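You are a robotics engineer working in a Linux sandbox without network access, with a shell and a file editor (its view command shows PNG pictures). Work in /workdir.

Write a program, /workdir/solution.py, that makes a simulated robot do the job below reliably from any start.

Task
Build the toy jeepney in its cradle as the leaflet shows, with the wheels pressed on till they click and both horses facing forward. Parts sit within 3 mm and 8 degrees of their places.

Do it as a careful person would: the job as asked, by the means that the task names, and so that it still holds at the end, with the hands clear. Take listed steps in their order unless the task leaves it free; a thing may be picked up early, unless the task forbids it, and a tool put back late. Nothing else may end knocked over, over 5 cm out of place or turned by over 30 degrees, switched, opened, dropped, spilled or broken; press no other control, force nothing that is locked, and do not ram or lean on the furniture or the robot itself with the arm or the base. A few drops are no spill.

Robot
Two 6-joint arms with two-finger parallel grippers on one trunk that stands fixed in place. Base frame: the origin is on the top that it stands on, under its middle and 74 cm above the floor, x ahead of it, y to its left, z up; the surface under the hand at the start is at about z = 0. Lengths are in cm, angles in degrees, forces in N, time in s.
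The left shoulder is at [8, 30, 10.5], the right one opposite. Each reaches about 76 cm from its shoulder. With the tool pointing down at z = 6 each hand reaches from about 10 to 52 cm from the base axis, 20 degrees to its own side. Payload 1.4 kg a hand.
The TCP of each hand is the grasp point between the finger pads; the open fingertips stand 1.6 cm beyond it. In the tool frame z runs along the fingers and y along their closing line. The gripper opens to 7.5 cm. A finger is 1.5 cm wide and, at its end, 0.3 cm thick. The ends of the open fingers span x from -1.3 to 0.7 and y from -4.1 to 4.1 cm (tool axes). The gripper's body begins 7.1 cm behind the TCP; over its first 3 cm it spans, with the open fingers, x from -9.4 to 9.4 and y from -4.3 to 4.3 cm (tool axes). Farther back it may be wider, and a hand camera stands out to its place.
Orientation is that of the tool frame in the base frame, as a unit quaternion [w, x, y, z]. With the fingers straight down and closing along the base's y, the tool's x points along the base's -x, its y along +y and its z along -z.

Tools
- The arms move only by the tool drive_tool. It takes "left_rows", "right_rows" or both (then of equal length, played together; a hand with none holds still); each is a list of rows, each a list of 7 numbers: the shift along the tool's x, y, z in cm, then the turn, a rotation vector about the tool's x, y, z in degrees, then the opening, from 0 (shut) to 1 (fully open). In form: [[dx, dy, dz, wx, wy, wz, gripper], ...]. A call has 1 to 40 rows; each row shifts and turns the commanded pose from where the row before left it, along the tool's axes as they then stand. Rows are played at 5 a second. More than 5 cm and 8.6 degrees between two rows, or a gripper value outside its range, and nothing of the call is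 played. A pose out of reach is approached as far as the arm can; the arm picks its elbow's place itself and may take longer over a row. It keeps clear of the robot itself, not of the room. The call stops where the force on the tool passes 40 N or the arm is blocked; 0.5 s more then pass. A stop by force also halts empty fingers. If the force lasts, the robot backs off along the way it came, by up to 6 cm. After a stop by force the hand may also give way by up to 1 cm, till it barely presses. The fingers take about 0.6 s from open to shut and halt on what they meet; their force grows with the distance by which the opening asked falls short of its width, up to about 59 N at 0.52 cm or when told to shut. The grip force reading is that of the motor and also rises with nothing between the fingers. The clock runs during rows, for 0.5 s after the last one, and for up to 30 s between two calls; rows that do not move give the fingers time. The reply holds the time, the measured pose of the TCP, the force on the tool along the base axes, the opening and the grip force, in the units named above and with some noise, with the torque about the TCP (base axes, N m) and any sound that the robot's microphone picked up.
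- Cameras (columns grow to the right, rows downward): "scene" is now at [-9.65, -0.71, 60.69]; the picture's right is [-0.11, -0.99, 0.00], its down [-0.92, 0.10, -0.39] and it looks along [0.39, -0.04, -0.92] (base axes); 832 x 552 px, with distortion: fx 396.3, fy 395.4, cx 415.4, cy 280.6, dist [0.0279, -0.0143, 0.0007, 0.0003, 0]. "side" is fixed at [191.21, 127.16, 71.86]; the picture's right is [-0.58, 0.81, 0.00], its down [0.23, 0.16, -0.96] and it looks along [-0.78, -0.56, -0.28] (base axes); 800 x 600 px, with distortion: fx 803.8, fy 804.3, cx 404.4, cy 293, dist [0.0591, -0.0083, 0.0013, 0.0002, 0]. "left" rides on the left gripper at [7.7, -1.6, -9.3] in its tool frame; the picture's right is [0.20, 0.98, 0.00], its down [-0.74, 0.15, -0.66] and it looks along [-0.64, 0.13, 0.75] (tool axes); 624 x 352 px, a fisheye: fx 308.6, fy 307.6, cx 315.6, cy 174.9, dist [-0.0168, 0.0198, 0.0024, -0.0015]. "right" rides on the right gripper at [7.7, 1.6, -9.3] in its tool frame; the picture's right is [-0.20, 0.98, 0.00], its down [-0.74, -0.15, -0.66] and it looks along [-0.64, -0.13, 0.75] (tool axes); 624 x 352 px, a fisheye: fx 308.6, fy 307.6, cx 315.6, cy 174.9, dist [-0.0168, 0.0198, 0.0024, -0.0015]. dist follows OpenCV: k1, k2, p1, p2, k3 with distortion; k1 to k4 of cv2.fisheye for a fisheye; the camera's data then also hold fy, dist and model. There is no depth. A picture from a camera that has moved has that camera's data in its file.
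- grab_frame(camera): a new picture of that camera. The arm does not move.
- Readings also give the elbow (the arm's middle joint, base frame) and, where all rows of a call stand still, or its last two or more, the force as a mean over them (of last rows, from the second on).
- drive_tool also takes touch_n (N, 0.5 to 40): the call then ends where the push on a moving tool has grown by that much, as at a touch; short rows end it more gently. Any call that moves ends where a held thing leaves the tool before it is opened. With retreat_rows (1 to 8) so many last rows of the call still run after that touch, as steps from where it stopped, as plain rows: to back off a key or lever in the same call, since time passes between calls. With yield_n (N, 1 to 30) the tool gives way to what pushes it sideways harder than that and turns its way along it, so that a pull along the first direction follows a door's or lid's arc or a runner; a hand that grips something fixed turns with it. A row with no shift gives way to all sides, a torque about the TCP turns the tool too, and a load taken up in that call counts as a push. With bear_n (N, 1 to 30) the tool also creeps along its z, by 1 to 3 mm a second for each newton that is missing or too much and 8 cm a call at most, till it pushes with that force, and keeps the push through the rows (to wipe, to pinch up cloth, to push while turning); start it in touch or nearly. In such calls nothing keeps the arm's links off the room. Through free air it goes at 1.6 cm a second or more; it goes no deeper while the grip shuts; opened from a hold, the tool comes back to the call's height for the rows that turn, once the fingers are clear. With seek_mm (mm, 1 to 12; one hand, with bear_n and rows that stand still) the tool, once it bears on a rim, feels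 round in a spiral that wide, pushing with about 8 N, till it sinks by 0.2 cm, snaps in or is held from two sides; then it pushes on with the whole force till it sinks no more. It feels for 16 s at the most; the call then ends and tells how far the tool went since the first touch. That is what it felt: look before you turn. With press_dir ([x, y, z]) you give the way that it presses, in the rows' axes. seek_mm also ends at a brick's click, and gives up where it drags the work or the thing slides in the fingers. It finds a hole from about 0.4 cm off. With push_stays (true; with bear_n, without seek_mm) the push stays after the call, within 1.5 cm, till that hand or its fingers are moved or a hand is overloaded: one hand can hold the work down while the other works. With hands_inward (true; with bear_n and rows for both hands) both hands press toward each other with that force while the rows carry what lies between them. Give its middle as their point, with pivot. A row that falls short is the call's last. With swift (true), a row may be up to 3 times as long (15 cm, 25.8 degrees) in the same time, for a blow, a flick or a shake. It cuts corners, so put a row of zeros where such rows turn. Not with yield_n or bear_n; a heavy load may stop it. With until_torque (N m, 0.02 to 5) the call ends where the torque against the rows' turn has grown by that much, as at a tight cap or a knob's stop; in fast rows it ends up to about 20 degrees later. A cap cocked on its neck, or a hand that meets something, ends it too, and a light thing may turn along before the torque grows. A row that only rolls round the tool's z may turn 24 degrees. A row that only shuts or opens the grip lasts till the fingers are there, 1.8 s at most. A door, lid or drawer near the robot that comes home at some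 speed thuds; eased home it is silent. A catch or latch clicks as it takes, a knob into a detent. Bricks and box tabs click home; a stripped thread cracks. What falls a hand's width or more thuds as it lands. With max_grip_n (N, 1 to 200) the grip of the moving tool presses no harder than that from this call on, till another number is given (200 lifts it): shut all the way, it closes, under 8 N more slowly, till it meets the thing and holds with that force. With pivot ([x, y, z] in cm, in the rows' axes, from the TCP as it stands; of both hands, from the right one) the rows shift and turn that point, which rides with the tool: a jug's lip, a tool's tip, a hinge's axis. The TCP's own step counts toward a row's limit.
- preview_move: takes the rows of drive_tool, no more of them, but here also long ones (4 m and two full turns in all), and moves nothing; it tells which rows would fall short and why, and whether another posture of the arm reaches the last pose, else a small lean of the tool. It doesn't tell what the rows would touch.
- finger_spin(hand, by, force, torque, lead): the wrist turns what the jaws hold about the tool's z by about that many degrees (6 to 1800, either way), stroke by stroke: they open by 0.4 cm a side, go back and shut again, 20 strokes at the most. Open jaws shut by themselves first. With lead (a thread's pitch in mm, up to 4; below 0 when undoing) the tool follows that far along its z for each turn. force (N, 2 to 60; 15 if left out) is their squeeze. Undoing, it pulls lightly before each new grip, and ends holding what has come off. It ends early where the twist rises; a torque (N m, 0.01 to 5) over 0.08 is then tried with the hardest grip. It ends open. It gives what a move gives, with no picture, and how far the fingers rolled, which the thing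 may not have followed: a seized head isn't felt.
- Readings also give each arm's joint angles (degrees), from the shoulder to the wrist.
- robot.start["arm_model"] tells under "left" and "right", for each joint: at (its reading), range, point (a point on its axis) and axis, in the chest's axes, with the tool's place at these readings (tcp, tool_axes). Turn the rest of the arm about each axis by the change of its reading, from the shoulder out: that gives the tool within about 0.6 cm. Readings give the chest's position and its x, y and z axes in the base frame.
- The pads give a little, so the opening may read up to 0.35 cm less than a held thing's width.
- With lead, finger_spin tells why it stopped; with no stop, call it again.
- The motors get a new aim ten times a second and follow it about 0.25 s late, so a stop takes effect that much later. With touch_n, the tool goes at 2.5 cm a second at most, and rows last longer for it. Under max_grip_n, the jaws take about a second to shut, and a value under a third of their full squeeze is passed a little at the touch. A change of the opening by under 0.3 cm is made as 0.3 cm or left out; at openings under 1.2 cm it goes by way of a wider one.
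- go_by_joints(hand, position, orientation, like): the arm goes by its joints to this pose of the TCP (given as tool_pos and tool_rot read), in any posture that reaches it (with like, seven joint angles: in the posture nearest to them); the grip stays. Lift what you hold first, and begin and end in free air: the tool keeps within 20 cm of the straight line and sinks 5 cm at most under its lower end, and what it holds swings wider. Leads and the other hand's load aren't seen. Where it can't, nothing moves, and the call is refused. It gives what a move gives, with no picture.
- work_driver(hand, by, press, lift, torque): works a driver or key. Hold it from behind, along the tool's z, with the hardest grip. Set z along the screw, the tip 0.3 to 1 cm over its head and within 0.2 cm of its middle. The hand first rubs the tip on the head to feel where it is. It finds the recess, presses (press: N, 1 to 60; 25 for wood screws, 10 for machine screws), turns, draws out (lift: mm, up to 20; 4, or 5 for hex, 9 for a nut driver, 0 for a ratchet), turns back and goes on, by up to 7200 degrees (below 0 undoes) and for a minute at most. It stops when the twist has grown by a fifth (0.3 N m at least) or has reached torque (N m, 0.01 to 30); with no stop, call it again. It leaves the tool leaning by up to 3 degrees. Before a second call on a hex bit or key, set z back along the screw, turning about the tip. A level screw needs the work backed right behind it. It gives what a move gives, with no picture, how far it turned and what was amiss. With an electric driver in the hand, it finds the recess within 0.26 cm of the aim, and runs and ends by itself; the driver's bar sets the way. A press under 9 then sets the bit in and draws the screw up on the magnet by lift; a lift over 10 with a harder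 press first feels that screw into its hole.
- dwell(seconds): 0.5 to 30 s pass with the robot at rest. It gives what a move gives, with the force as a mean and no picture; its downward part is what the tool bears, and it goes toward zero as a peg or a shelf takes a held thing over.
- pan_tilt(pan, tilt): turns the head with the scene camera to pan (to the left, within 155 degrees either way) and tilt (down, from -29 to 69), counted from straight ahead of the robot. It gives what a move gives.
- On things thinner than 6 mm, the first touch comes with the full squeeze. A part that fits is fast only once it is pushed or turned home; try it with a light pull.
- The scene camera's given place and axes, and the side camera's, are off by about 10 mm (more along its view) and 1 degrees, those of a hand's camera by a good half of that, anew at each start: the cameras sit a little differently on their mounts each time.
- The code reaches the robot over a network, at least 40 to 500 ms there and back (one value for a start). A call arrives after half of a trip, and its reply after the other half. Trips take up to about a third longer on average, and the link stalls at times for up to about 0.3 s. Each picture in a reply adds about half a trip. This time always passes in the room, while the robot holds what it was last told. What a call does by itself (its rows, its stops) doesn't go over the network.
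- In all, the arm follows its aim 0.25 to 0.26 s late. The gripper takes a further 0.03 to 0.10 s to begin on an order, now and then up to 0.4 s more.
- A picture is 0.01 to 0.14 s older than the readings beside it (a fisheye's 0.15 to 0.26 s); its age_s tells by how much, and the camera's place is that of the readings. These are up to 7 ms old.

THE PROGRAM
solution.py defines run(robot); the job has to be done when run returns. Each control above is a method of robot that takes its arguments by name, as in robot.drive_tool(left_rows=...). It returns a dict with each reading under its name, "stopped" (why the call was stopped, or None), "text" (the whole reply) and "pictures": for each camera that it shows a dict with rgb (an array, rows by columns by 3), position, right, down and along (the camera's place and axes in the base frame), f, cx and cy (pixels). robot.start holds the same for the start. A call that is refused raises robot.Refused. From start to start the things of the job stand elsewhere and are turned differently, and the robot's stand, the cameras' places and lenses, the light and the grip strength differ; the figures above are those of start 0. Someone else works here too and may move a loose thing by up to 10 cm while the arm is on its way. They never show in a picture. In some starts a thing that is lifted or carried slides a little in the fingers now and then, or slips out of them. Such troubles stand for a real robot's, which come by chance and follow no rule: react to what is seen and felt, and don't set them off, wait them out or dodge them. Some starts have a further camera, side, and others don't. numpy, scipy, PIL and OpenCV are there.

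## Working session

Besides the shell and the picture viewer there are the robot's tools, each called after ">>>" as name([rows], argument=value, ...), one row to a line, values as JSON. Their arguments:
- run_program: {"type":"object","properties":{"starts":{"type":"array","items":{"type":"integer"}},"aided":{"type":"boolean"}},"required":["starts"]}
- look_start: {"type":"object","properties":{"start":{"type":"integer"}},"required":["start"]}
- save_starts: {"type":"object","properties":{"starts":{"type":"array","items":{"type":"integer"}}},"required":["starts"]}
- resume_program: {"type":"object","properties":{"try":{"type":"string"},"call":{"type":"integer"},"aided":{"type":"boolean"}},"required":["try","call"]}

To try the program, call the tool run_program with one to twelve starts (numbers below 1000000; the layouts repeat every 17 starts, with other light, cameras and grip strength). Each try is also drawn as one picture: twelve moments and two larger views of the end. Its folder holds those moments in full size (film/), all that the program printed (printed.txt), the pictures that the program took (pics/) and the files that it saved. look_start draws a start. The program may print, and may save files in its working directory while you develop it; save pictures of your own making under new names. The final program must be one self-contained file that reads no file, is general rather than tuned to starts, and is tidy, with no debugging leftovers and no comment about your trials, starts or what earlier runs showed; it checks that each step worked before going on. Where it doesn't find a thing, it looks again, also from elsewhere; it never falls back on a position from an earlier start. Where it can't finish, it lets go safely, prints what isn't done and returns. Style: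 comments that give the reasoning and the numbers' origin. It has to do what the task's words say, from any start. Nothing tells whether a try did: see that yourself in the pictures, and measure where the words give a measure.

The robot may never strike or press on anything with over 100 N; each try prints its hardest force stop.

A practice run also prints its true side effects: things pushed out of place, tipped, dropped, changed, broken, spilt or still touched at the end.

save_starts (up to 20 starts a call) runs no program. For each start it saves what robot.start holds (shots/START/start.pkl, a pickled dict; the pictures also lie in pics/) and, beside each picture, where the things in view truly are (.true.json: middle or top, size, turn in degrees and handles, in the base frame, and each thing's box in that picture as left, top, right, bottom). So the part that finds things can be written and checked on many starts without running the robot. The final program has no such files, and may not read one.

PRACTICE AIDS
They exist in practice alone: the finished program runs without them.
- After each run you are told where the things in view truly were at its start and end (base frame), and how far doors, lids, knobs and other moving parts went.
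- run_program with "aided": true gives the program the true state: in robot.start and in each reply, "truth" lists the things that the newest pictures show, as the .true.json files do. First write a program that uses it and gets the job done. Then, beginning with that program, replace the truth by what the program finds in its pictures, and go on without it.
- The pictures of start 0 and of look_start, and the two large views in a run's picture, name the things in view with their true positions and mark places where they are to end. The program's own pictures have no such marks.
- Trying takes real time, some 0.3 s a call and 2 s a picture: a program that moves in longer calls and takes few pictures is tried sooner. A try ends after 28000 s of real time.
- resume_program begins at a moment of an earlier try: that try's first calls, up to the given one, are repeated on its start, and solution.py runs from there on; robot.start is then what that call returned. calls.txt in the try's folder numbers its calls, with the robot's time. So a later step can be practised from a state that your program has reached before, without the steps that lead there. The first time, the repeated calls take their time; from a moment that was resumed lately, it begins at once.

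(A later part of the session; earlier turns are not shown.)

```bash
cd /workdir; cat src/n_builder.py
```

```text
# ----------------------------------------------------------------------------------------------
# The work.
# ----------------------------------------------------------------------------------------------
JUST_GRIPPED = spread((0.06, 0.03, 0.05), (0.7, 1.5, 0.7))
JUST_LEFT = spread((0.12, 0.1, 0.18), (1.5, 2, 1.5))
CARRIED = spread((0.05, 0.005, 0.04), (0.1, 1, 0.1))
TOUCHED = spread((0.06, 0.06, 0), (0, 0, 0.4))      # the play of the chassis in its cradle
PECKS = 15          # a part mostly goes in at the first or second
EASY_REACH = 62     # cm from an arm's foot; a grip reaches 68 cm at most, and then only at a slant


class Builder(Scout):
    def __init__(self, robot):
        super().__init__(robot)
        self.failed, self.dragged = [], collections.defaultdict(list)

    # ---- Taking a part ----

    def sight(self, arm, part):
        """Makes sure that the part, and the board that it may be in, are where they were."""
        before, found = part.pose, self.look(arm, part)
        for thing in part.chain:
            if found[thing] is False and thing is not self.chassis:
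                thing.lost = True
                raise Setback(f"the {thing.kind} is not where it was")
        if np.linalg.norm(untwist(inv(before) @ part.pose) / spread(2.5, 25)) > 1:
            raise Setback(f"the {part.kind} has been moved")

    def approach(self, arm, part, aim, opening):
        """Goes to the pose aim(), which follows the part. A part that may have been moved or is
        known only roughly is first looked at from higher up."""
        doubt = np.trace(self.world.belief.doubt(self.world.belief.between(arm.hand, part)[1])[:3, :3])
        if part.holder is None or doubt > 0.4 ** 2:
            for higher in (shift(5 * UP) @ aim(), shift(2 * UP) @ aim() @ shift(0, 0, -5)):
                q, room = arm.hand.posture(higher)
                if room > 0 and Space(self.world, arm.hand, max(opening, 4)).clearance(q)[0] > 1:
                    arm.travel(q, max(opening, 4))
                    self.sight(arm, part)
                    break
        q, room = arm.hand.posture(aim())
        if room < -1 * DEG:
            raise Setback("out of reach")
        arm.travel(q, opening)
        self.sight(arm, part)

    def pick(self, move):
        arm, part, opening = self.use(move.hand), move.part, move.opening

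        def aim(back=0):
            return part.pose @ move.grip @ move.skew @ shift(0, 0, -back)
        self.approach(arm, part, lambda: arm.stood_off(aim()), opening)
        arm.settle(arm.stood_off(aim()), 0.6)
        arm.glide(aim(STAND_OFF / 2))
        self.sight(arm, part)
        arm.settle(aim(STAND_OFF / 2), 0.3)
        if arm.glide(aim(), 0.7) or arm.miss(aim()) > 0.8:
            arm.glide(arm.stood_off(aim()))
            raise Setback(f"something is in the way of the {part.kind}")
        arm.open_to(0)
        trace("gripped", self, arm, move)
        # The pads give a little. A horse that is taken lengthwise may be met at its tail or its rump.
        if abs(arm.width - move.width + 0.1) > (0.6 if part.kind == "horse" and move.width > 1 else 0.4):
            arm.let_go(opening)
            part.loosen(NUDGED[0])
            part.lost = not self.look(arm, part)[part]
            raise Setback(f"the fingers did not close on the {part.kind}")
        arm.held_width = arm.width
        askew = spread((0.15, 0, 0.15), (0, 4, 0)) * np.linalg.norm(rotvec(move.skew[:3, :3])) / (15 * DEG)
        part.gripped_by(arm.hand, move.grip, JUST_GRIPPED + askew)
        if np.linalg.norm(arm.force) > 9:
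            arm.relax()
        arm.glide(shift(LIFT) @ arm.hand.pose, 0.5)
        self.look(arm, part)

    def drag(self, part):
        """Draws a far part nearer, pressing on its edge with about 5 N. False if there is no call or
        no way for that."""
        far, hand = min(((np.linalg.norm(part.pose[:3, 3] - hand.links.foot), hand) for hand in self.arms), key=lambda pair: pair[0])
        worth_it = part.holder is None and far > EASY_REACH and len(self.dragged[part]) < 6
        plan = worth_it and plan_drag(self.world, hand, part, self.dragged[part])
        if not plan:
            return False
        (touch, pull), arm = plan, self.use(hand)
        self.dragged[part].append(touch[:3, 3])
        trace("drag", (part.pose @ touch)[:3, 3], pull, untwist(touch))
        self.approach(arm, part, lambda: shift(2.5 * UP + 1.5 * unit(pull)) @ part.pose @ touch, 0)
        arm.glide(shift(0.8 * UP) @ part.pose @ touch)
        self.sight(arm, part)
        arm.settle(shift(0.6 * UP) @ part.pose @ touch, 0.2)
        down = arm.line_to(part.pose @ touch, 0.4)
        along = arm.line_to(shift(pull) @ part.pose @ touch, 0.6, down[-1])
        up = arm.line_to(shift(pull + 3 * UP) @ part.pose @ touch, 1.0, along[-1])
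        arm.play(down + [arm.leading(T, -5 * UP) for T in down[-1:] * 3 + along] + up)
        part.local, part.lost = shift(pull) @ part.local, True
        return True

    # ---- Setting it down ----

    def turned_to_suit(self, arm, seat):
        """The seat, with the held part turned the way that suits the hand best; None if none does."""
        part = arm.load
        turns = same_looking_turns(part.kind)
        cost = pose_costs(Space(self.world, arm.hand, OPEN, [part], other_parked=True),
                          seat_pose(seat) @ turns @ inv(part.local), arm.width + SPARE_TO_LEAVE, way_out_of(seat))
        return seat._replace(local=seat.local @ turns[cost.argmin()]) if np.isfinite(cost.min()) else None

    def place(self, arm, seat):
        """Brings the held part into the seat, looking and feeling; it is still held at the end."""
        part, seating = arm.load, Seating(arm, seat)
        watch, above = [part] + [seat.holder] * (seat.holder is not None), seating.depth + 0.35
        q, room = arm.hand.postures(np.array([shift(up * UP) @ seating.aim(gap)
                                              for gap, up in ((above + 0.65, 0.8), (1.5, 3), (1.5, 0))]))
        arm.travel(q[np.argmax(np.minimum(Space(self.world, arm.hand, arm.width).clearance(q), 0.4) - (room < 0))])
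        part.loosen(CARRIED)
        self.look(arm, *watch)
        arm.glide(seating.aim(above), 0.6)
        if seat.holder is None:
            seating.lower(-0.8)     # till it meets the table, whose height is known less well than a seat's
            return
        self.look(arm, *watch)
        arm.settle(seating.aim(above - 0.05), 0.11)
        trace("hover", self, arm, seat)
        for count in range(1, PECKS + 1):
            if seating.peck():
                return
            if count % 3 == 0:
                arm.play(seating.lifted())
                part.loosen(CARRIED)
                seat.holder.loosen(TOUCHED)
                self.look(arm, *watch)
        raise Setback(f"the {part.kind} does not go into its place")

    def release(self, arm, seat):
        """Lets go, draws back, and tells whether the part sits in its seat."""
        part, clicked = arm.load, abs(way_out_of(seat) @ UP) < 0.5
        if seat.holder is None:
            part.hand_to(None, spread((0.1, 0.1, 0.15), 2))
        else:
            part.put(seat.holder, seat.local, IN_SLOT if clicked else JUST_LEFT)
            seat.holder.loosen(TOUCHED)
        arm.let_go(arm.width + SPARE_TO_LEAVE + 0.1)
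        if clicked:
            self.look(arm)
            return True
        sits = self.sits(part, seat, arm.shoot())
        part.lost |= sits is None
        return sits

    def sits(self, part, seat, shot):
        """Whether the part is in its seat with all its foot down; None if no picture tells. A long
        part may rest on a rim with one end, 0.74 cm up; if this picture can't rule that out, others
        are taken. The roof's place along the body shows only from the side, and has to be within
        half the tolerance, as it carries the sign."""
        foot, verdicts, eyes = np.vstack(part.shape.solids[0][:2])[::2] * (1, 1, 0), [], []
        is_roof = part is self.roof and seat.holder is not None
        for k in range(3):
            verdicts.append(self.study(shot, part)[part])
            trace("left", self, part, seat)
            if any(verdicts) and seat.holder is None:
                return True
            if any(verdicts) and k >= is_roof:
                T, rows = self.world.belief.between(seat.holder, part)
                step, off = untwist(inv(seat.local) @ T), np.abs(apply(inv(seat.local) @ T, foot) - foot)
                heights = np.c_[np.tile(UP, (len(foot), 1)), np.cross(foot, UP)] @ rows
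                doubt = 1.5 * np.sqrt(self.world.belief.doubt(heights).diagonal()) * (k < 2)
                trace("corners", off[:, 2], doubt, off[:, :2].max(0))
                if (off[:, 2] + doubt).max() < 0.37 and off[:, :2].mean(0).max() < 0.27 and abs(step[0]) * is_roof < 0.14:
                    part.put(seat.holder, seat.local @ flat(step[0], step[1], step[5]), IN_SLOT)
                    return True
            if k < 2:
                eyes.append(shot.hand.camera.pose[:3, 3])
                shot = self.view(apply(part.pose, part.shape.centre), [part], eyes, part.pose[:3, 1] if is_roof else None)
        part.lost = not any(verdicts) and verdicts.count(False) > 1
        return False if any(verdicts) or part.lost else None

    # ---- The steps ----

    def carry_out(self, move):
        """Makes a move; gives the seat in which the part then sits."""
        trace("move", self, move)
        arm, part = self.arms[move.hand], move.part
        self.failed.append(move)        # until it has worked
        if arm.load is not part:
            self.pick(move)
        turned = self.turned_to_suit(arm, move.seat)
        if turned is None:
            raise Setback(f"the {part.kind} sits in the fingers otherwise than planned")
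        self.place(arm, turned)
        if not self.release(arm, turned):
            raise Setback(f"the {part.kind} does not sit right")
        self.failed.pop()
        return move.seat

    def in_the_way(self, part, seat):
        """The waiting part, nearest first, without which this one could be taken and set in place."""
        places = np.array([part.pose[:3, 3], seat_pose(seat)[:3, 3]])

        def distance(thing):
            return cKDTree(apply(thing.pose, thing.shape.skin)).query(places)[0].min()
        near = sorted((thing for thing in self.world.things if thing.known and thing.kind in FACES and thing is not part
                       and thing.holder in (None, *self.boards.values()) and distance(thing) < 16), key=distance)

        def possible(without):
            planner = Planner(self.world, part, without)
            return np.isfinite(planner.take.min() + planner.leaves(seat).min())
        if near and not possible(()) and possible(near):
            return next((thing for thing in near if possible([thing])), near[0])
        return None

    def take_stock(self, needed):
        for thing in self.world.things:
            if not thing.known and all(link.known for link in thing.chain[:-1]):
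                if thing in needed or thing not in self.missing:
                    self.search(thing)
                if thing in needed and not thing.known:
                    raise Impasse(f"the {thing.kind} was not found")

    def advance(self, part, seat):
        """Does the next thing that brings the part nearer to its seat. True once it sits there."""
        held = next((arm.load for arm in self.arms.values() if arm.load), None)
        if held is None:
            self.take_stock(part.chain + seat.holder.chain)
        places = [seat_pose(seat)[:3, 3], part.pose[:3, 3]]
        if held in (None, part):
            planner = Planner(self.world, part, failed=self.failed)
            if planner.take.min() > 6 and self.drag(part):
                return False
            move = planner.next_move(seat)
            if np.isfinite(move.cost):
                return self.carry_out(move) is seat
        other = held or self.in_the_way(part, seat)
        move = other and Planner(self.world, other, keep_off=places, failed=self.failed).to_stop()
        if move and np.isfinite(move.cost):
            self.carry_out(move)
        else:
            part.lost = held is None
            raise Impasse(f"there is no way to bring the {part.kind} to its place")
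        return False

    def mount(self, part, seat):
        """Gives up after many tries, or when no plan is found thrice, with a fresh look in between."""
        reason, impasses = "it took too many moves", 0
        for _ in range(18):
            try:
                if self.advance(part, seat):
                    return
            except Setback as setback:
                reason = str(setback)
                trace("SETBACK", reason)
                impasses += isinstance(setback, Impasse)
                if impasses == 3:
                    break
        raise Setback(reason)

    def make_good(self, part, seat):
        """Looks at a mounted part again, and sets it right if a later step has disturbed it."""
        part.loosen(JUST_LEFT)
        if self.sits(part, seat, self.view(apply(part.pose, part.shape.centre), [part])) is False:
            self.mount(part, seat)

    def clear_hands(self):
        """Sets down what is still held, and parks the arms."""
        for arm, _ in itertools.product(self.arms.values(), range(3)):
            with contextlib.suppress(Setback):
                move = arm.load and Planner(self.world, arm.load).to_stop()
                if move and np.isfinite(move.cost):
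                    self.carry_out(move)
                if np.abs(arm.q - arm.hand.parking).max() > 0.1:
                    arm.travel(arm.hand.parking)

    def steps(self):
        """The leaflet's steps: each part with its seat."""
        def on(holder, x, y, z):
            return Seat(holder, shift(x, y, z), LIFT)
        chassis, stock = self.chassis, self.stock
        steps = [(stock[side][k], Seat(chassis, flat(x, side * 5.05, (1 - side) * np.pi / 2, AXLE_Z), np.array([0, side * 1.5, 0])))
                 for side in (1, -1) for k, x in enumerate(AXLES_X)]
        steps += [(bench, on(chassis, 5.7, side * 1.95, DECK)) for bench, side in zip(self.benches, SIDES)]
        steps += [(stock[1][4], on(chassis, -4.39, 0, DECK)), (self.bonnet, on(chassis, -8.76, 0, DECK))]
        steps += [(stock[side][2], on(chassis, 4.19, side * 3.55, DECK)) for side in SIDES]
        steps += [(self.roof, on(chassis, 3.3, 0, 10.41)), (self.sign, on(self.roof, -7.08, 0, 1.16))]
        return steps + [(stock[side][3], on(self.bonnet, -1.79, side * 1.6, 3.31)) for side in SIDES]


def run(robot):
    builder = Builder(robot)
    steps = builder.steps()
    # The last four parts sit loosely on top, where the hand goes on working: they are checked again.
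    todo = [(builder.mount, *step) for step in steps] + [(builder.make_good, *step) for step in steps[-4:]]
    builder.survey()
    try:
        while todo:
            action, part, seat = todo[0]
            trace("step", builder, len(steps) + 4 - len(todo))
            action(part, seat)
            todo.pop(0)
        print("The jeepney is built.")
    except Setback as setback:
        left = [part.kind for action, part, _ in todo if action == builder.mount] or [todo[0][1].kind]
        print(f"Stopped, as {setback}. Not in place: {', '.join(left)}.")
    builder.clear_hands()
```

```bash
cd /workdir; cat src/h_arm.py; sed -n 60,154p /tmp/fk/0/log.txt | cut -c1-170
```

```text
# ----------------------------------------------------------------------------------------------
# Driving an arm.
# ----------------------------------------------------------------------------------------------
STAND_OFF = 4.5     # cm along the fingers from which a grip is begun, and to which the hand leaves


class Setback(Exception):
    """A step did not work out; the caller looks again and makes a new plan."""


class Impasse(Setback):
    """There is no plan to be made."""


def between_poses(A, B, cm, degrees):
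    """Poses from A (left out) to B in a straight line, in steps no greater than these."""
    step = untwist(inv(A) @ B)
    count = int(max(np.linalg.norm(step[:3]) / cm, np.linalg.norm(step[3:]) / (degrees * DEG))) + 1
    return [A @ twist(step * (k + 1) / count) for k in range(count)]


class Arm:
    """Rows move the commanded pose, which is not read back: it is reckoned here."""
    GIVE = np.array([0.2, 0.2, 0.2, 3.0, 3.0, 3.0]) * DEG / 100     # how the joints yield, per N cm

    def __init__(self, robot, world, hand):
        self.robot, self.world, self.hand, self.name = robot, world, hand, hand.name
        self.clicks = 0
        self.read(robot.start)
        self.command, self.opening, self.held_width = self.reading, OPEN, 0

    def read(self, reply):
        self.reply, self.reading = reply, quaternion_pose(reply, self.name)
        self.q, self.width = self.hand.links.inverse(self.reading)[0][0], reply[self.name + "_width"]
        self.clicks += "heard: snap" in reply["text"]
        self.to_present()

    def to_present(self):
        self.hand.stand_at(self.q, self.width)

    @property
    def load(self):
        return next((thing for thing in self.world.things if thing.known and thing.holder is self.hand), None)

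    @property
    def force(self):
        return np.array(self.reply[self.name + "_ft_force"])

    @property
    def lead(self):
        """The step from the reading to the command; it makes up for the joints' sag and friction."""
        return untwist(inv(self.reading) @ self.command)

    def in_free_air(self):
        """Here the lead is small. If it seems great, a stop has put the reckoning off."""
        if np.linalg.norm(self.lead / spread(1.5, 3)) > 1:
            self.command = self.reading

    def play(self, poses):
        """One row for each pose (of the readings), and a row at rest. Tells why it stopped, if so."""
        path = [self.command]
        for T in [*poses, None]:
            path += between_poses(path[-1], path[-1] if T is None else T, 4.95, 8.5)
        steps = [untwist(inv(A) @ B) for A, B in zip(path, path[1:])]
        rows = [[*map(float, np.r_[step[:3], step[3:] / DEG]), float(self.opening / OPEN)] for step in steps]
        for k in range(0, len(rows), 40):
            try:
                self.read(self.robot.drive_tool(**{self.name + "_rows": rows[k:k + 40]}))
            except self.robot.Refused as refusal:
                raise Setback(f"a move was refused ({refusal})") from refusal
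            stopped = self.reply["stopped"]
            self.command = self.reading if stopped else path[min(k + 40, len(rows))]
            trace("play", self, rows[k:k + 40], {})
            if self.load and self.width < self.held_width / 2:
                self.load.fall()
                raise Setback("a part slipped out of the fingers")
            if stopped:
                return stopped
        return None

    def open_to(self, width):
        self.opening = min(width, OPEN)
        self.play([self.command])

    def command_for(self, T, lead):
        q, room = self.hand.posture(T)
        if room < -2 * DEG:
            raise Setback("out of reach")
        return self.hand.links.forward(q)[0][0] @ twist(lead)

    def line_to(self, T, pace, start=None):
        """Commands that lead straight to a true pose at `pace` cm a row, keeping the present lead."""
        return between_poses(self.command if start is None else start, self.command_for(T, self.lead), pace, 4 * pace)

    def glide(self, T, pace=1.0):
        return self.play(self.line_to(T, pace))

    def stood_off(self, T):
        """The pose drawn back along the fingers, as far as the joints allow."""
        poses = [T @ shift(0, 0, -share * STAND_OFF) for share in (1, 0.75, 0.5)]
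        return next((X for X in poses if self.hand.posture(X)[1] > 0.5 * DEG), poses[-1])

    def let_go(self, width):
        """Opens and draws back. A row that only opens lasts till the fingers are open."""
        self.opening = min(width, OPEN)
        self.play([self.command, *self.line_to(self.stood_off(self.hand.pose), 0.8)])

    def miss(self, T):
        """How far (cm) the fingers are from a true pose; a turn counts at 5 cm of lever."""
        step = untwist(inv(self.hand.pose) @ T)
        return np.linalg.norm(step[:3]) + 5 * np.linalg.norm(step[3:])

    def settle(self, T, within=0.08):
        """Friction leaves the arm up to 2 mm short; a second or third go makes that up."""
        for _ in range(3):
            if self.miss(T) > within and self.glide(T):
                raise Setback("the arm was stopped")

    def leading(self, command, force, step=np.zeros(6)):
        """The command, changed so that the pads push harder by `force` (N, base axes) and the tool
        makes a small `step`. The wrist yields by some 10 degrees under 25 N: it has to lead by that."""
        links, force = self.hand.links, self.reading[:3, :3].T @ force
        by_joint = links.jacobian(self.q)
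        lead = np.linalg.solve(by_joint, step) + self.GIVE * (by_joint.T @ np.r_[force, np.cross(PAD, force)])
        return links.forward(links.inverse(command)[0][0] + lead)[0][0]

    def lean(self, newtons, way, unloaded):
        """Pushes with this force along `way`, and brings the tool back to the line and the attitude
        of the reading `unloaded`. One call gets most of the way there."""
        gone = (apply(self.reading, PAD) - apply(unloaded, PAD)) @ way
        more = (newtons + way @ self.force) * way
        goal = self.leading(self.command, more, untwist(inv(self.reading) @ shift(gone * way) @ unloaded))
        return self.play(between_poses(self.command, goal, 0.7, 2.5))

    def relax(self):
        """Takes the command's lead back, so that the tool no longer pushes."""
        self.play(between_poses(self.command, self.reading, 1.6, 5))

    def travel(self, goal, opening=None):
        """Goes to a posture by a free way, the slower the nearer it passes things."""
        widest = max(self.width, opening or 0)
        space = Space(self.world, self.hand, widest)
        found = space.route(self.q, goal, 1.2) or space.route(self.q, goal, 0.4)
        if found is None:
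            raise Setback("no free way")
        q, clear = found
        T = self.hand.links.forward(q)[0]
        lengths = np.linalg.norm(np.diff(T[:, :3, 3], axis=0), axis=1)
        angles = Rotation.from_matrix(T[:-1, :3, :3].transpose(0, 2, 1) @ T[1:, :3, :3]).magnitude()
        pace = np.clip(0.3 + 0.2 * np.minimum(clear[:-1], clear[1:]), 0.3, 1)
        rows = np.r_[0, np.cumsum(np.maximum(lengths / 4.6, angles / (7.8 * DEG)) / pace + 1e-6)]
        marks = np.linspace(0, rows[-1], int(rows[-1]) + 2)[1:]
        self.opening = self.opening if opening is None else min(opening, OPEN)
        if self.play(self.hand.links.forward(np.stack([np.interp(marks, rows, joint) for joint in q.T], 1))[0]):
            raise Setback("the arm was stopped")
        self.in_free_air()

    def shoot(self):
        self.in_free_air()
        reply = self.robot.grab_frame(camera=self.name)
        self.clicks += "heard: snap" in reply["text"]
        return Shot(self.hand, self.q, self.width, View(reply["pictures"][self.name], self.hand.tints))
  35   60.5   0.6m l rows 2  lag 0.02 0.04 -0.05 | -0.1 -0.1 -0.0 F 0 0 0 w 4.34  
  35   60.5   0.6m   gripped 4.34 of 4.36 off -0.01 -0.06 0.02 | 0.1 0.2 0.0
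  36   62.2   0.6m l rows 5  lag -0.01 0.06 -0.02 | 0.1 -0.0 -0.1 F 0 0 0 w 4.34  
  37   62.2   0.6m   look hand 0.98/0.1/606, wheel 0.86/0.1/500, left board 0.93/0.1/912 || true -16.7 15.6 4.5 yaw -5 err -0.01 -0.00 -0.00
  38   64.8   0.6m l rows 7  lag 0.03 0.01 -0.03 | 0.1 0.0 -0.0 F 0 0 0 w 4.34  
  39   64.8   0.7m   look hand 0.98/0.1/624, chassis 0.88/0.2/710, wheel 0.85/0.1/496, left board 0.92/0.2/517, sign 1.04/0.2/255 || true -8.9 7.2 3.7 yaw -0 err -0.01 0.
  40   66.6   0.7m l rows 3  lag -0.00 -0.03 0.01 | 0.1 0.1 -0.1 F 0 0 0 w 4.34  
  41   66.6   0.7m   look hand 0.97/0.1/614, chassis 0.88/0.2/808, wheel 0.83/0.2/397, left board 0.94/0.2/491, sign 1.00/0.2/200 || true -8.9 6.4 3.0 yaw -0 err -0.01 0.
  41   66.6   0.7m   hover -0.05 1.37 0.04 | 0.1 0.0 -0.1 in hand 0.05 -0.00 0.89 | -127.1 127.2 -0.2
  42   69.2   0.7m l rows 7  lag -0.02 -0.01 -0.05 | 0.1 -0.0 -0.1 F 0 0 0 w 4.34  
  42   69.2   0.7m   peck 0.02 0.59 -0.06 | -0.1 -0.0 0.1 aim 0.00 0.00 0.00 in hand 0.05 -0.00 0.89 | -127.1 127.2 -0.2
  43   70.7   0.7m l rows 4  lag 1.56 0.24 -0.23 | -0.5 3.7 0.3 F 5 5 0 w 4.34  
  43   70.7   0.7m    press 10 0.25 0.30 0.09 -0.20 -0.02 1.69 0.16
  44   71.8   0.7m l rows 2  lag 0.03 0.04 0.07 | 0.0 -0.0 -0.2 F 0 0 0 w 4.34  
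  45   74.1   0.7m l rows 8  lag 0.00 -0.01 0.01 | 0.0 0.1 0.1 F 0 0 0 w 4.34  
  45   74.1   0.7m   peck -0.00 0.61 0.19 | 0.1 -0.1 0.2 aim -0.02 0.00 0.16 in hand 0.05 -0.00 0.89 | -127.1 127.2 -0.2
  46   75.6   0.7m l rows 4  lag 1.56 0.19 -0.28 | -0.4 3.7 0.2 F 5 5 0 w 4.34  
  46   75.6   0.7m    press 10 0.25 0.32 0.14 -0.10 -0.15 1.82 0.49
  47   76.9   0.7m l rows 3  lag 0.00 -0.00 -0.00 | 0.0 -0.0 0.0 F 0 0 0 w 4.34  
  48   79.2   0.7m l rows 8  lag -0.04 0.06 0.02 | -0.1 0.0 0.1 F 0 0 0 w 4.34  
  48   79.2   0.7m   peck 0.04 0.56 -0.20 | -0.1 -0.2 0.1 aim -0.04 -0.00 -0.22 in hand 0.05 -0.00 0.89 | -127.1 127.2 -0.2
  49   80.7   0.7m l rows 4  lag 1.57 0.20 -0.24 | -0.4 3.5 0.3 F 5 5 0 w 4.34  
  49   80.7   0.7m    press 10 0.25 0.27 0.19 -0.13 -0.27 1.84 0.30
  50   81.8   0.7m l rows 2  lag 0.04 0.05 0.00 | 0.1 0.1 -0.0 F 0 0 0 w 4.34  
  51   83.1   0.7m l rows 3  lag 0.01 -0.02 0.02 | 0.1 0.0 0.0 F 0 0 0 w 4.34  
  52   83.1   0.7m   look hand 0.98/0.1/620, chassis 0.88/0.1/799, wheel 0.83/0.1/418, left board 0.94/0.2/496, sign 1.00/0.2/203 || true -9.2 6.5 3.0 yaw -0 err -0.01 0.
  53   85.9   0.7m l rows 8  lag -0.04 0.01 0.02 | 0.2 0.1 0.1 F 0 0 0 w 4.34  
  53   85.9   0.7m   peck -0.23 0.56 0.03 | 0.1 0.2 0.0 aim -0.21 0.00 0.02 in hand 0.05 -0.00 0.89 | -127.0 127.2 -0.2
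  54   87.4   0.7m l rows 4  lag 1.55 0.25 -0.22 | -0.5 3.7 0.3 F 5 5 0 w 4.34  
  54   87.4   0.7m    press 10 0.25 0.28 0.09 -0.16 0.21 1.73 0.35
  55   88.5   0.7m l rows 2  lag 0.01 0.05 -0.02 | -0.0 0.2 0.1 F 0 0 0 w 4.34  
  56   90.8   0.7m l rows 8  lag -0.02 0.02 -0.06 | -0.0 -0.0 0.1 F 0 0 0 w 4.34  
  56   90.8   0.7m   peck 0.22 0.58 -0.09 | -0.1 -0.1 0.0 aim 0.22 -0.00 -0.02 in hand 0.05 -0.00 0.89 | -127.0 127.2 -0.2
  57   92.3   0.7m l rows 4  lag 1.57 0.18 -0.18 | -0.5 3.5 0.3 F 5 5 0 w 4.34  
  57   92.3   0.7m    press 10 0.25 0.30 0.17 -0.25 -0.06 1.83 0.31
  58   93.4   0.7m l rows 2  lag -0.00 -0.00 0.00 | 0.0 0.0 0.0 F 0 0 0 w 4.34  
  59   95.7   0.7m l rows 8  lag 0.41 -0.06 -0.04 | 0.0 0.1 -0.0 F 1 1 0 w 4.34  
  59   95.7   0.7m   peck 0.01 1.00 0.28 | 0.1 -0.0 -0.1 aim 0.09 -0.00 0.29 in hand 0.05 -0.00 0.89 | -127.0 127.2 -0.2
  60   97.2   0.7m l rows 4  lag 1.97 0.26 -0.39 | -0.5 4.6 0.5 F 6 6 0 w 4.34  
  60   97.2   0.7m    press 10 1.00 0.00 0.00 0.00 0.00 0.00 0.00
  61   98.5   0.7m l rows 3  lag -0.00 -0.00 -0.00 | 0.0 0.0 0.0 F 0 0 0 w 4.34  
  62   99.8   0.7m l rows 3  lag 0.06 -0.05 -0.04 | 0.0 -0.1 -0.0 F 0 0 0 w 4.34  
  63   99.8   0.7m   look hand 0.98/0.1/615, chassis 0.89/0.1/795, wheel 0.83/0.3/383, left board 0.95/0.1/466, sign 1.00/0.3/193 || true -9.1 6.5 2.7 yaw -0 err -0.01 0.
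  64  102.6   0.7m l rows 8  lag 0.42 -0.05 -0.04 | -0.1 0.0 -0.0 F 1 1 0 w 4.34  
  64  102.6   0.7m   peck -0.14 1.02 -0.33 | -0.0 -0.1 -0.1 aim -0.12 0.00 -0.32 in hand 0.04 0.00 0.89 | -127.0 127.1 -0.4
  65  104.1   0.7m l rows 4  lag 1.99 0.28 -0.39 | -0.6 4.5 0.4 F 6 6 0 w 4.34  
  65  104.1   0.7m    press 10 1.02 0.00 0.00 0.00 0.00 0.00 0.00
  66  105.4   0.7m l rows 3  lag 0.06 0.01 0.01 | 0.2 -0.0 -0.1 F 0 0 0 w 4.34  
  67  107.7   0.7m l rows 8  lag 0.43 -0.01 0.04 | 0.2 -0.1 0.1 F 1 1 0 w 4.34  
  67  107.7   0.7m   peck 0.25 1.02 0.31 | -0.2 0.2 0.1 aim 0.23 -0.00 0.23 in hand 0.04 0.00 0.89 | -127.0 127.1 -0.4
  68  109.2   0.7m l rows 4  lag 1.96 0.31 -0.29 | -0.4 4.2 0.6 F 6 6 0 w 4.34  
  68  109.2   0.7m    press 10 1.02 0.00 0.00 0.00 0.00 0.00 0.00
  69  110.5   0.7m l rows 3  lag 0.00 -0.00 -0.00 | 0.0 0.0 0.0 F 0 0 0 w 4.34  
  70  112.8   0.7m l rows 8  lag -0.01 0.03 0.04 | -0.1 0.0 -0.1 F 0 0 0 w 4.34  
  70  112.8   0.7m   peck -0.16 0.59 0.17 | 0.1 -0.2 -0.2 aim -0.22 0.00 0.13 in hand 0.04 0.00 0.89 | -127.0 127.1 -0.4
  71  114.3   0.7m l rows 4  lag 1.57 0.22 -0.24 | -0.3 3.6 0.3 F 4 4 0 w 4.34  
  71  114.3   0.7m    press 10 0.26 0.29 0.15 -0.10 -0.32 1.81 0.07
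  72  115.6   0.7m l rows 3  lag -0.00 -0.00 0.00 | 0.0 0.0 -0.0 F 0 0 0 w 4.34  
  73  116.9   0.7m l rows 3  lag -0.01 -0.01 0.00 | 0.1 0.1 -0.1 F 0 0 0 w 4.34  
  74  116.9   0.8m   look hand 0.97/0.1/615, chassis 0.89/0.1/861, wheel 0.84/0.1/396, left board 0.93/0.2/495, sign 1.01/0.1/203 || true -8.7 6.5 3.0 yaw -0 err -0.01 0.
  75  119.7   0.8m l rows 8  lag 0.06 0.01 -0.01 | -0.1 -0.1 -0.1 F 0 0 0 w 4.34  
  75  119.7   0.8m   peck 0.18 0.66 -0.04 | -0.1 -0.1 -0.0 aim 0.17 -0.00 -0.01 in hand 0.04 0.00 0.90 | -127.0 127.1 -0.4
  76  121.2   0.8m l rows 4  lag 1.58 0.28 -0.25 | -0.5 3.3 0.5 F 5 5 0 w 4.34  
  76  121.2   0.8m    press 10 0.26 0.36 0.09 -0.14 -0.22 1.96 0.05
  77  122.5   0.8m l rows 3  lag 0.00 0.02 0.09 | -0.1 -0.2 -0.1 F 0 0 0 w 4.34  
  78  124.8   0.8m l rows 8  lag -0.01 0.03 -0.02 | 0.0 0.0 -0.0 F 0 0 0 w 4.34  
  78  124.8   0.8m   peck -0.19 0.60 -0.15 | 0.1 0.1 0.0 aim -0.21 0.00 -0.12 in hand 0.04 0.00 0.90 | -127.0 127.1 -0.4
  79  126.3   0.8m l rows 4  lag 1.57 0.21 -0.26 | -0.1 3.6 0.4 F 5 5 0 w 4.34  
  79  126.3   0.8m    press 10 0.26 0.30 0.16 -0.15 -0.44 1.71 0.09
  80  127.6   0.8m l rows 3  lag -0.00 0.00 -0.00 | 0.0 -0.0 -0.0 F 0 0 0 w 4.34  
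  81  129.9   0.8m l rows 8  lag 0.42 0.04 -0.04 | -0.1 0.0 0.2 F 1 1 0 w 4.34  
  81  129.9   0.8m   peck 0.11 1.01 -0.40 | 0.0 -0.0 0.2 aim 0.09 0.00 -0.37 in hand 0.04 0.00 0.90 | -127.0 127.1 -0.4
  82  131.4   0.8m l rows 4  lag 1.99 0.37 -0.39 | -0.6 4.5 0.6 F 6 6 0 w 4.34  
  82  131.4   0.8m    press 10 1.01 0.00 0.00 0.00 0.00 0.00 0.00
  83  132.7   0.8m l rows 3  lag 0.01 0.00 -0.04 | -0.1 -0.1 -0.0 F 0 0 0 w 4.34  
  84  134.0   0.8m l rows 3  lag -0.00 0.02 0.05 | 0.1 0.0 -0.0 F 0 0 0 w 4.34  
  85  134.0   0.8m   look hand 0.97/0.1/617, chassis 0.90/0.1/862, wheel 0.81/0.1/404, left board 0.94/0.2/523, sign 1.03/0.1/236 || true -8.9 6.5 3.5 yaw -0 err -0.01 0.
  86  136.8   0.8m l rows 8  lag 0.42 -0.02 0.04 | -0.1 -0.2 -0.0 F 1 1 0 w 4.34  
  86  136.8   0.8m   peck 0.01 1.01 0.46 | -0.2 -0.1 -0.1 aim 0.06 -0.00 0.39 in hand 0.04 0.00 0.90 | -127.0 127.1 -0.3
  87  138.3   0.8m l rows 4  lag 1.97 0.30 -0.30 | -0.6 4.2 0.4 F 6 6 0 w 4.34  
  87  138.3   0.8m    press 10 1.01 0.00 0.00 0.00 0.00 0.00 0.00
  88  139.6   0.8m l rows 3  lag 0.04 0.02 -0.03 | 0.1 0.1 -0.0 F 0 0 0 w 4.34  
  89  141.9   0.8m l rows 8  lag 0.42 -0.02 -0.08 | -0.0 -0.1 -0.2 F 1 1 0 w 4.34  
  89  141.9   0.8m   peck 0.31 1.01 -0.17 | 0.0 0.0 -0.2 aim 0.33 -0.00 -0.09 in hand 0.04 0.00 0.90 | -127.0 127.1 -0.3
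  90  143.4   0.8m l rows 4  lag 2.02 0.31 -0.43 | -0.6 4.4 0.3 F 6 6 0 w 4.34  
  90  143.4   0.8m    press 10 1.01 0.00 0.00 0.00 0.00 0.00 0.00
  91  144.7   0.8m l rows 3  lag -0.00 0.00 -0.00 | 0.0 -0.0 0.0 F 0 0 0 w 4.34  
  92  147.0   0.8m l rows 8  lag 0.41 0.01 -0.04 | -0.1 0.1 0.1 F 1 1 0 w 4.34  
  92  147.0   0.8m   peck 0.27 1.01 0.12 | 0.2 -0.1 0.2 aim 0.25 -0.00 0.12 in hand 0.04 0.00 0.90 | -127.0 127.1 -0.3
  93  148.5   0.8m l rows 4  lag 2.00 0.34 -0.40 | -0.7 4.6 0.6 F 6 6 0 w 4.34  
  93  148.5   0.8m    press 10 1.01 0.00 0.00 0.00 0.00 0.00 0.00
  94  149.8   0.8m l rows 3  lag -0.00 -0.00 0.00 | 0.0 -0.0 -0.0 F 0 0 0 w 4.34  
  95  151.1   0.8m l rows 3  lag -0.02 0.02 -0.01 | 0.1 0.0 -0.0 F 0 0 0 w 4.34  
  96  151.1   0.8m   look hand 0.98/0.1/626, chassis 0.89/0.1/805, wheel 0.82/0.1/419, left board 0.93/0.1/504, sign 1.02/0.1/212 || true -9.2 6.5 3.2 yaw -0 err -0.01 0.
  96  151.1   0.8m    SETBACK the wheel does not go into its place
```

```bash
cd /workdir; cat fake.py; cat devrun.py
```

```text
# rendering fake robot, for logic bugs only
from devrun import *
import devrun
RGB={TABLE:(182,200,184),BLACK:(30,30,32),CHROME:(170,172,176),WOOD:(200,160,105),RED:(190,40,40),YELLOW:(225,190,50),BLUE:(45,75,170),GREEN:(40,130,70),ANY:(120,120,120),FINGER:(40,40,42),PAPER:(225,215,195),LIGHT:(200,200,200),CREAM:(225,190,50)}
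RGB=np.array([RGB[k] for k in range(13)],float)
BACK={v:k for k,v in NAMES.items()}
class Sim:
    class Refused(Exception): pass
    def __init__(s,k,seed=0,slip=0,move=0):
        s.start=pickle.load(open(f'/workdir/shots/{k}/start.pkl','rb')); s.W=W=true_world(k); s.rng=g=np.random.default_rng(seed+100*k); s.slip,s.move=slip,move
        s.cmd={h:quaternion_pose(s.start,h) for h in W.hands}; s.read=dict(s.cmd); s.t=0; s.events=[]; s.F={h:np.zeros(3) for h in W.hands}; s.snapped=set(); s.heard=''
        for h,H in W.hands.items():
            H.errors[:18]=g.normal(size=18)*np.sqrt(np.diag(W.belief.cov)[H.slot][:18])*.7; H.q=H.links.inverse(s.cmd[h])[0][0]; H.width=7.5
            H.camera.local=H.camera.local@twist(g.normal(size=6)*spread(.3,.4))
        x,y=np.meshgrid(np.arange(624.),np.arange(352.)); s.px=np.stack([x,y],-1).reshape(-1,2); s.rays={h:H.lens.rays(s.px) for h,H in W.hands.items()}
        by=lambda k:[t for t in W.things if t.kind==k]; C=by('chassis')[0]; s.C=C; s.seats=[]
        for sd in SIDES:
            s.seats+=[('wheel',C,flat(x,sd*5.05,(1-sd)*np.pi/2,3),np.array([0,sd,0])) for x in AXLES_X]+[('bench',C,shift(5.7,sd*1.95,DECK),UP),('panel',C,shift(4.2,sd*3.54,DECK),UP),('horse',by('bonnet')[0],shift(-1.79,sd*1.6,3.31),UP)]
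            b=by('left board' if sd>0 else 'right board')[0]; s.seats+=[(k,b,T,UP) for k,T,_ in board_slots(sd)]
        s.seats+=[('windscreen',C,shift(-4.41,0,DECK),UP),('bonnet',C,shift(-8.76,0,DECK),UP),('roof',C,shift(3.3,0,10.41),UP),('sign',by('roof')[0],shift(-7.08,0,1.16),UP)]
    def ev(s,*a): m=' '.join(map(str,a)); s.events.append(f'{s.t:.0f}:'+m); log('   SIM',m)
    def held(s,H): return next((t for t in s.W.things if t.holder is H),None)
    def near_seat(s,p,P):
        for k,h,L,way in s.seats:
            if k!=p.kind: continue
            S=h.pose@L; w=h.pose[:3,:3]@way; d=(P-S)[:3,3]; gap=d@w; lat=np.linalg.norm(d-gap*w)
            if k=='panel' and lat<1: lat=abs(d@S[:3,1]); gap-=7.4*abs(P[2,0])*(abs(P[2,0])<.2)
            if lat<.8 and -1.5<gap<(1.05 if way[2]==0 else .8): return h,L,w,gap,lat
    def drop(s,p,why):
        P=p.pose; m=apply(P,p.shape.centre); p.holder=None; g=s.rng
        for r in range(200):
            RS=[(0,0,0)]+TUMBLED.get(p.kind,[]); turn=RS[g.integers(len(RS))]; T=flat(*(m[:2]+g.normal(size=2)*(1+r/10)),g.uniform(0,7))@resting(p.kind,turn); sk=apply(T,p.shape.skin)
            if gaps(sk,np.zeros(len(sk)),s.W.bodies([p])).min()>.2: break
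        p.local=T; s.ev(why,p.kind,turn)
    def row(s,h,r):
        H=s.W.hands[h]; s.cmd[h]=T=s.cmd[h]@twist(np.r_[r[:3],np.array(r[3:6])*DEG]); p=s.held(H); s.F[h]=np.zeros(3)
        if np.abs(r[:6]).max()>1e-4: s.lag=twist(s.rng.normal(size=6)*spread(.03,.1))
        T=T@s.lag; (q,),(room,)=H.links.inverse(T)
        if room<-.1 and s.t>getattr(s,'lim',-9)+8: s.lim=s.t; s.ev('LIMIT',f'{room:.2f}')
        if p:
            if getattr(p,'touch',None):
                T0,w,axle,fl=p.touch; push=-(apply(T,PAD)-apply(T0,PAD))@w
                if push>0:
                    s.F[h]=w*push*(4 if axle else 25)
                    if axle and fl==.25 and push*4>14 and p not in s.snapped: s.snapped.add(p); s.heard='heard: snap'; T0=shift(-.25*w)@T0; p.touch=(T0,w,axle,0)
                    T=T0; (q,),_=H.links.inverse(T)
                else: p.touch=None
            ns=None if getattr(p,'touch',None) else s.near_seat(p,H.pose_at(q)@p.local)
            if ns:
                hh,L,w,gap,lat=ns; axle=abs(w[2])<.5; floor=(1.0 if axle else .75) if lat>(.25 if axle else .2) and not getattr(p,'inside',0) else (.25 if axle and p not in s.snapped else 0)
                p.inside=floor<.5
                if gap<floor:
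                    push=(floor-gap); T=shift(push*w)@T; s.F[h]=w*push*(4 if axle else 25); (q,),_=H.links.inverse(T); p.touch=(T,w,axle,floor)
            elif not getattr(p,'touch',None): p.inside=0
        elif H.width<.3:
            tips=np.array([(x,y,1.6) for x in(-.68,.54) for y in(-.29,.29)]); X=H.pose_at(q)
            for t in s.W.things:
                if t.kind in FACES and t.holder is None:
                    tp=apply(X,tips); tp=tp[tp[:,2].argmin()]; d=t.shape.cast(apply(inv(t.pose),tp+10*UP),-t.pose[2:3,:3])[0][0]
                    if getattr(t,'under',None) is not None and tp[2]<t.under[2]: t.local=shift((tp-t.under)*(1,1,0))@t.local; t.under[:2]=tp[:2]
                    elif d<10: t.under=tp+(10-d)*UP
                    else: t.under=None
                    if t.under is not None: T=shift((t.under[2]-tp[2])*UP)@T; (q,),_=H.links.inverse(T)
        H.q=q; s.read[h]=T; want=r[6]*7.5
        if p:
            if want>H.width+.1:
                P=p.pose; ns=s.near_seat(p,P)
                if ns and (ns[4]<.3 or p in s.snapped):
                    hh,L=ns[:2]; E=inv(hh.pose@L)@P; p.holder=hh; p.local=L if p.kind=='wheel' and E[1,1]>0 else L@flat(0,0,np.pi*(E[0,0]<0 if p.kind!='wheel' else 1))
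                elif apply(P,p.shape.a)[:,2].min()<.4:
                    k=np.abs(P[2,:3]).argmax(); n=P[:3,k]*np.sign(P[2,k]); Rm=rot(np.cross(n,UP))@P[:3,:3]; p.holder=None; p.local=pose(Rm,(*P[:2,3],-(p.shape.a@Rm[2]).min()))
                else: s.drop(p,'LET FALL')
                H.width=want
            elif s.slip and s.rng.random()<s.slip and not getattr(p,'inside',0): s.drop(p,'slip'); H.width=0
        else:
            if want<H.width-.3:
                X=H.pose
                for t in s.W.things:
                    if t.kind in FACES and t.holder not in s.W.hands.values():
                        L=inv(t.pose)@X; d=[min(t.shape.cast(apply(L,PAD+o+(0,sd*H.width/2,0)),-sd*L[None,:3,1])[0][0] for o in np.array([(0,0,0),(.4,0,.4),(-.4,0,.4),(0,0,-.8),(-1,0,-.8)])) for sd in SIDES]
                        if max(d)<H.width and H.width-sum(d)>want:
                            want=H.width-sum(d); Lc=shift(0,(d[1]-d[0])/2,0)@inv(L)
                            if t.kind!='wheel':
                                k=np.abs(Lc[1,:3]).argmax(); n=Lc[:3,k]*np.sign(Lc[1,k]); a=np.cross(n,[0,1,0]); a=unit(a)*np.arcsin(np.linalg.norm(a)); Lc=shift(PAD)@pose(rot(a))@shift(-PAD)@Lc; want=min((f[1] for f in FACES[t.kind]+EDGES.get(t.kind,[])),key=lambda w:abs(w-want))
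                            t.holder=H; t.local=Lc; t.inside=1; t.touch=None; break
            H.width=want
        p=s.held(H); c,rad=arm_balls(H,q[None],H.width); near=[t for t in s.W.things if t is not p]
        if np.abs(r[:6]).max()>1e-3:
            if p: c=np.concatenate([c,apply(p.pose,p.shape.skin)[None]],1); rad=np.r_[rad,np.full(len(p.shape.skin),-.25)]
            for t in near:
                g=gaps(c[0],rad,[(t.shape,t.pose)]).min()
                if g<-.2 and s.t>getattr(t,'hit',-9)+8: t.hit=s.t; s.ev('HIT',t.kind,f'{g:.1f}')
        if s.move and s.rng.random()<s.move:
            c=[t for t in s.W.things if t.holder is None and t.kind in FACES and np.linalg.norm(t.pose[:3,3]-H.pose[:3,3])>20]
            if c:
                t=c[s.rng.integers(len(c))]; T=shift(*s.rng.uniform(-7,7,2),0)@t.local@flat(0,0,s.rng.normal()*.3*(t.local[2,2]>.9)); sk=apply(T,t.shape.skin)
                if gaps(sk,np.zeros(len(sk)),s.W.bodies([t])).min()>1 and np.linalg.norm(T[:3,3]-H.links.foot)<55: t.local=T; s.ev('moved',t.kind)
    lag=np.eye(4)
    def truth(s): return [dict(name=BACK.get(t.kind,'parts board'),centre=[*(apply(t.pose,t.shape.centre) if t.kind!='chassis' else [*t.pose[:2,3],3.8])],yaw=yaw_of(t.pose)/DEG) for t in s.W.things]
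    def drive_tool(s,**a):
        s.heard=''
        for h in s.cmd:
            for r in a.get(h+'_rows',[]):
                assert np.linalg.norm(r[:3])<=5 and np.linalg.norm(r[3:6])<=8.6; s.row(h,r); s.t+=.2
        s.t+=.7; o={'stopped':None,'clock':s.t,'text':s.heard}
        for h,T in s.read.items(): o.update({h+'_tool_pos':T[:3,3],h+'_tool_rot':np.roll(Rotation.from_matrix(T[:3,:3]).as_quat(),1),h+'_width':round(s.W.hands[h].width,2),h+'_ft_force':s.F[h]})
        return o
    def grab_frame(s,camera):
        H=s.W.hands[camera]; rays=s.rays[camera]; sc=s.W.scene(H); out=[]; Rm=H.camera.pose[:3,:3]
        for part in np.array_split(rays,8):
            d,who,col,n=cast(sc,part); sh=np.where(who<0,1,.68+.32*np.abs(n@Rm.T@unit(np.array([.35,.2,.9])))); out.append(RGB[col]*sh[:,None])
        im=cv2.GaussianBlur(np.vstack(out).reshape(352,624,3),(0,0),.8)+s.rng.normal(size=(352,624,3))*2; s.t+=.5
        return {'text':'taken','truth':s.truth(),'pictures':{camera:dict(s.start['pictures'][camera],rgb=im.clip(0,255).astype(np.uint8))}}
    def report(s):
        bad=[k for k,h,L,w in s.seats if not h.kind.endswith('board') and not any(t.holder is h and t.kind==k and np.abs(t.local-L)[:3,3].max()<.1 and (k in LOOK_ALIKE_TURNED and k!='panel' and k!='windscreen' or np.abs(t.local-L).max()<.1) for t in s.W.things)]
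        return 'OK' if not bad else 'MISSING '+','.join(bad)
if __name__=='__main__':
    o=dict(a.split('=') for a in sys.argv[1:] if '=' in a)
    for k in [int(a) for a in sys.argv[1:] if '=' not in a]:
        d=f'/tmp/fk/{k}'; os.system(f'rm -rf {d}; mkdir -p {d}'); os.chdir(d); S=Sim(k%17,k//17,float(o.get('slip',0)),float(o.get('move',0))); t0=time.time()
        try: main(S,eval(o.get('steps','None')))
        except Exception: traceback.print_exc()
        import resource
        print(k,S.report(),f'{time.time()-t0:.0f}s robot {S.t:.0f}s rss {resource.getrusage(0).ru_maxrss//1024}MB',' | '.join(S.events)[:600],flush=True)
"""Development harness: logging, overlays, checkpoints."""
import load,pickle,time,os,traceback
from load import *
class Rec:
    def __init__(s,robot): s.r=robot; s.start=robot.start; s.Refused=robot.Refused; s.n=0; s.t0=time.time(); s.limit=1e18; s.truth={}; s.clock=0; s.f=open('rec.pkl','wb'); s.note(robot.start); pickle.dump(('start',None,robot.start),s.f)
    def note(s,r):
        s.clock=r.get('clock',s.clock)
        if 'truth' in r: s.truth=r['truth']
    def __getattr__(s,k):
        if k.startswith('__'): raise AttributeError(k)
        def call(**a):
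            if time.time()>s.limit or os.path.exists('/workdir/STOP'): raise TimeUp
            r=getattr(s.r,k)(**a); s.n+=1; s.note(r); pickle.dump((k,a,r),s.f); s.f.flush(); return r
        return call
LOG=None; R=None
def log(*a): print(*a,file=LOG,flush=True)
def f(v,n=2): return ' '.join(f'{x:.{n}f}' for x in np.ravel(v))
def fT(T): d=untwist(T); return f(d[:3])+' | '+f(d[3:]/DEG,1)
TRK=[]; AT={}
def vs_truth(B,things):
    """believed minus true middle, in the chassis frame"""
    ch=[t for t in R.truth if 'chassis' in t['name']]
    if ch: R.ch=ch[0]
    if not things or 'ch' not in R.__dict__: return ''
    C=flat(*R.ch['centre'][:2],R.ch['yaw']*DEG); th=things[0]; c=[t for t in R.truth if NAMES.get(t['name'])==th.kind]
    if not c or not th.known: return ''
    p=apply(inv(B.chassis.pose)@th.pose,th.shape.centre)-(B.chassis.shape.centre[0],0,0); t=min(c,key=lambda t:np.linalg.norm(apply(inv(C),t['centre'])-p))
    return '|| true '+f(apply(inv(C),t['centre']),1)+f" yaw {t['yaw']-R.ch['yaw']:.0f} err "+f(p-apply(inv(C),t['centre']))+('' if R.ch['centre'][2]==3.8 else f" CHASSIS z {R.ch['centre'][2]}")
def hook(what,*a):
    t=f'{R.n:4d} {R.clock:6.1f} {(time.time()-R.t0)/60:5.1f}m'
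    if what=='play':
        arm,rows,o=a; r=arm.reply; n=arm.name; extra=[l for l in r['text'].split('\n') if not l.startswith(('left','right','clock','chest','head','truth'))]
        log(t,n[0],f'rows {len(rows)}',{k:v for k,v in o.items() if k!='press_dir'} or '','lag',fT(inv(arm.reading)@arm.command),'F',f(r[n+'_ft_force'],0),'w',arm.width,r['stopped'] or '',' '.join(extra)[:300])
    elif what=='track':
        W,shot,th,m,found=a
        if m.length: TRK.append(f"{getattr(th,'kind','hand')}{'' if found else '!'} {m.score:.2f}/{m.surprise:.1f}/{m.length:.0f}")
    elif what=='look':
        B,shot,things,found=a; log(t,'  look',', '.join(TRK),vs_truth(B,things)); TRK.clear()
        pickle.dump((shot.view.image.clip(0,255).astype(np.uint8),shot.hand.lens,[(sh.solids,T) for sh,T in B.world.scene(shot.hand)]),open(f'o{R.n:04d}.pkl','wb'))
    elif what=='fit':
        W,shot,th,m,place=a; log(t,'  fit',th.kind,f(m.lying[:2,3],0),f'{yaw_of(m.lying)/DEG:.0f} {m.score:.2f}/{m.evidence:.1f}')
    elif what=='move':
        B,m=a; TRK.clear(); log(t,'MOVE',m.part.kind,m.hand.name,f'cost {m.cost:.1f}','grip',fT(m.grip),'skew',f(rotvec(m.skew[:3,:3])/DEG,0),'to',getattr(m.seat and m.seat.holder,'kind','table'))
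    elif what=='gripped':
        B,arm,m=a; log(t,'  gripped',arm.width,'of',m.width,'off',fT(inv(m.part.pose@m.grip@m.skew)@arm.hand.pose))
    elif what in('seated','hover','peck'):
        B,arm,seat=a; log(t,'  '+what,fT(inv(seat_pose(seat))@arm.load.pose),*(['aim',f(B.aside@seat_pose(seat)[:3,:3])] if what=='peck' else []),'in hand',fT(arm.load.local))
    elif what=='step':
        B,k=a; save(B,k)
        if k in AT: AT[k](B)
    elif what=='left':
        B,part,seat=a; log(t,'  LEFT',part.kind,fT(inv(seat_pose(seat))@part.pose))
    else: log(t,'  ',what,*[x if isinstance(x,(str,int)) else f(x) for x in a if isinstance(x,(str,int,float,np.ndarray))])
def begin(robot):
    global LOG,R
    LOG=open('log.txt','w'); R=Rec(robot); TR['hook']=hook; return R
def save(B,name):
    for a in B.arms.values(): a.robot=None; a.reply={k:v for k,v in a.reply.items() if k not in('pictures','truth')}
    pickle.dump((B,R.n),open(f'ck_{name}.pkl','wb')); log('CHECKPOINT',name,'call',R.n)
    for a in B.arms.values(): a.robot=R
def restore(path):
    B,R.n=pickle.load(open(path,'rb'))
    for a in B.arms.values(): a.robot=R
    return B
class TimeUp(BaseException): pass
def main(robot,order=None,minutes=1e9):
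    R=begin(robot); R.limit=time.time()+60*minutes
    try:
        if order is None: load.run(R)
        else: B=Builder(R); B.survey(); steps=B.steps()
        for k in order or ():
            if callable(k): k(B); continue
            part,seat=steps[k]; save(B,k)
            try: B.mount(part,seat)
            except Exception as e:
                log(traceback.format_exc()); print(k,part.kind,repr(e))
                if not isinstance(e,Setback) or any(a.load for a in B.arms.values()): break
    except TimeUp: print('time up')
    except Exception: log(traceback.format_exc()); print(traceback.format_exc())
    log('END real',time.time()-R.t0,'cpu',time.process_time())
_route=Space.route
def _dbg(S,a,b,*x):
    r=_route(S,a,b,*x)
    if r is None:
        log('NOWAY',S.hand.name,a/DEG,b/DEG,'clear',S.clearance(np.array([a,b])),'room',S.hand.links.room(np.array([a,b]))/DEG,'\n exits',S.clearance(np.array(S.exits(a))),S.clearance(np.array(S.exits(b))),S.hand.pose_at(a)[:3,3],S.hand.pose_at(b)[:3,3])
        c,rad=arm_balls(S.hand,np.array([a,b]),S.width,S.load)
        for sh,T in S.bodies:
            g=[gaps(x,rad,[(sh,T)]) for x in c]
            if min(map(min,g))<1: log('   near',[k for k,v in SHAPES.items() if v is sh],[f'{x.min():.2f} ball {x.argmin()}/{len(x)}' for x in g])
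    return r
Space.route=_dbg
```

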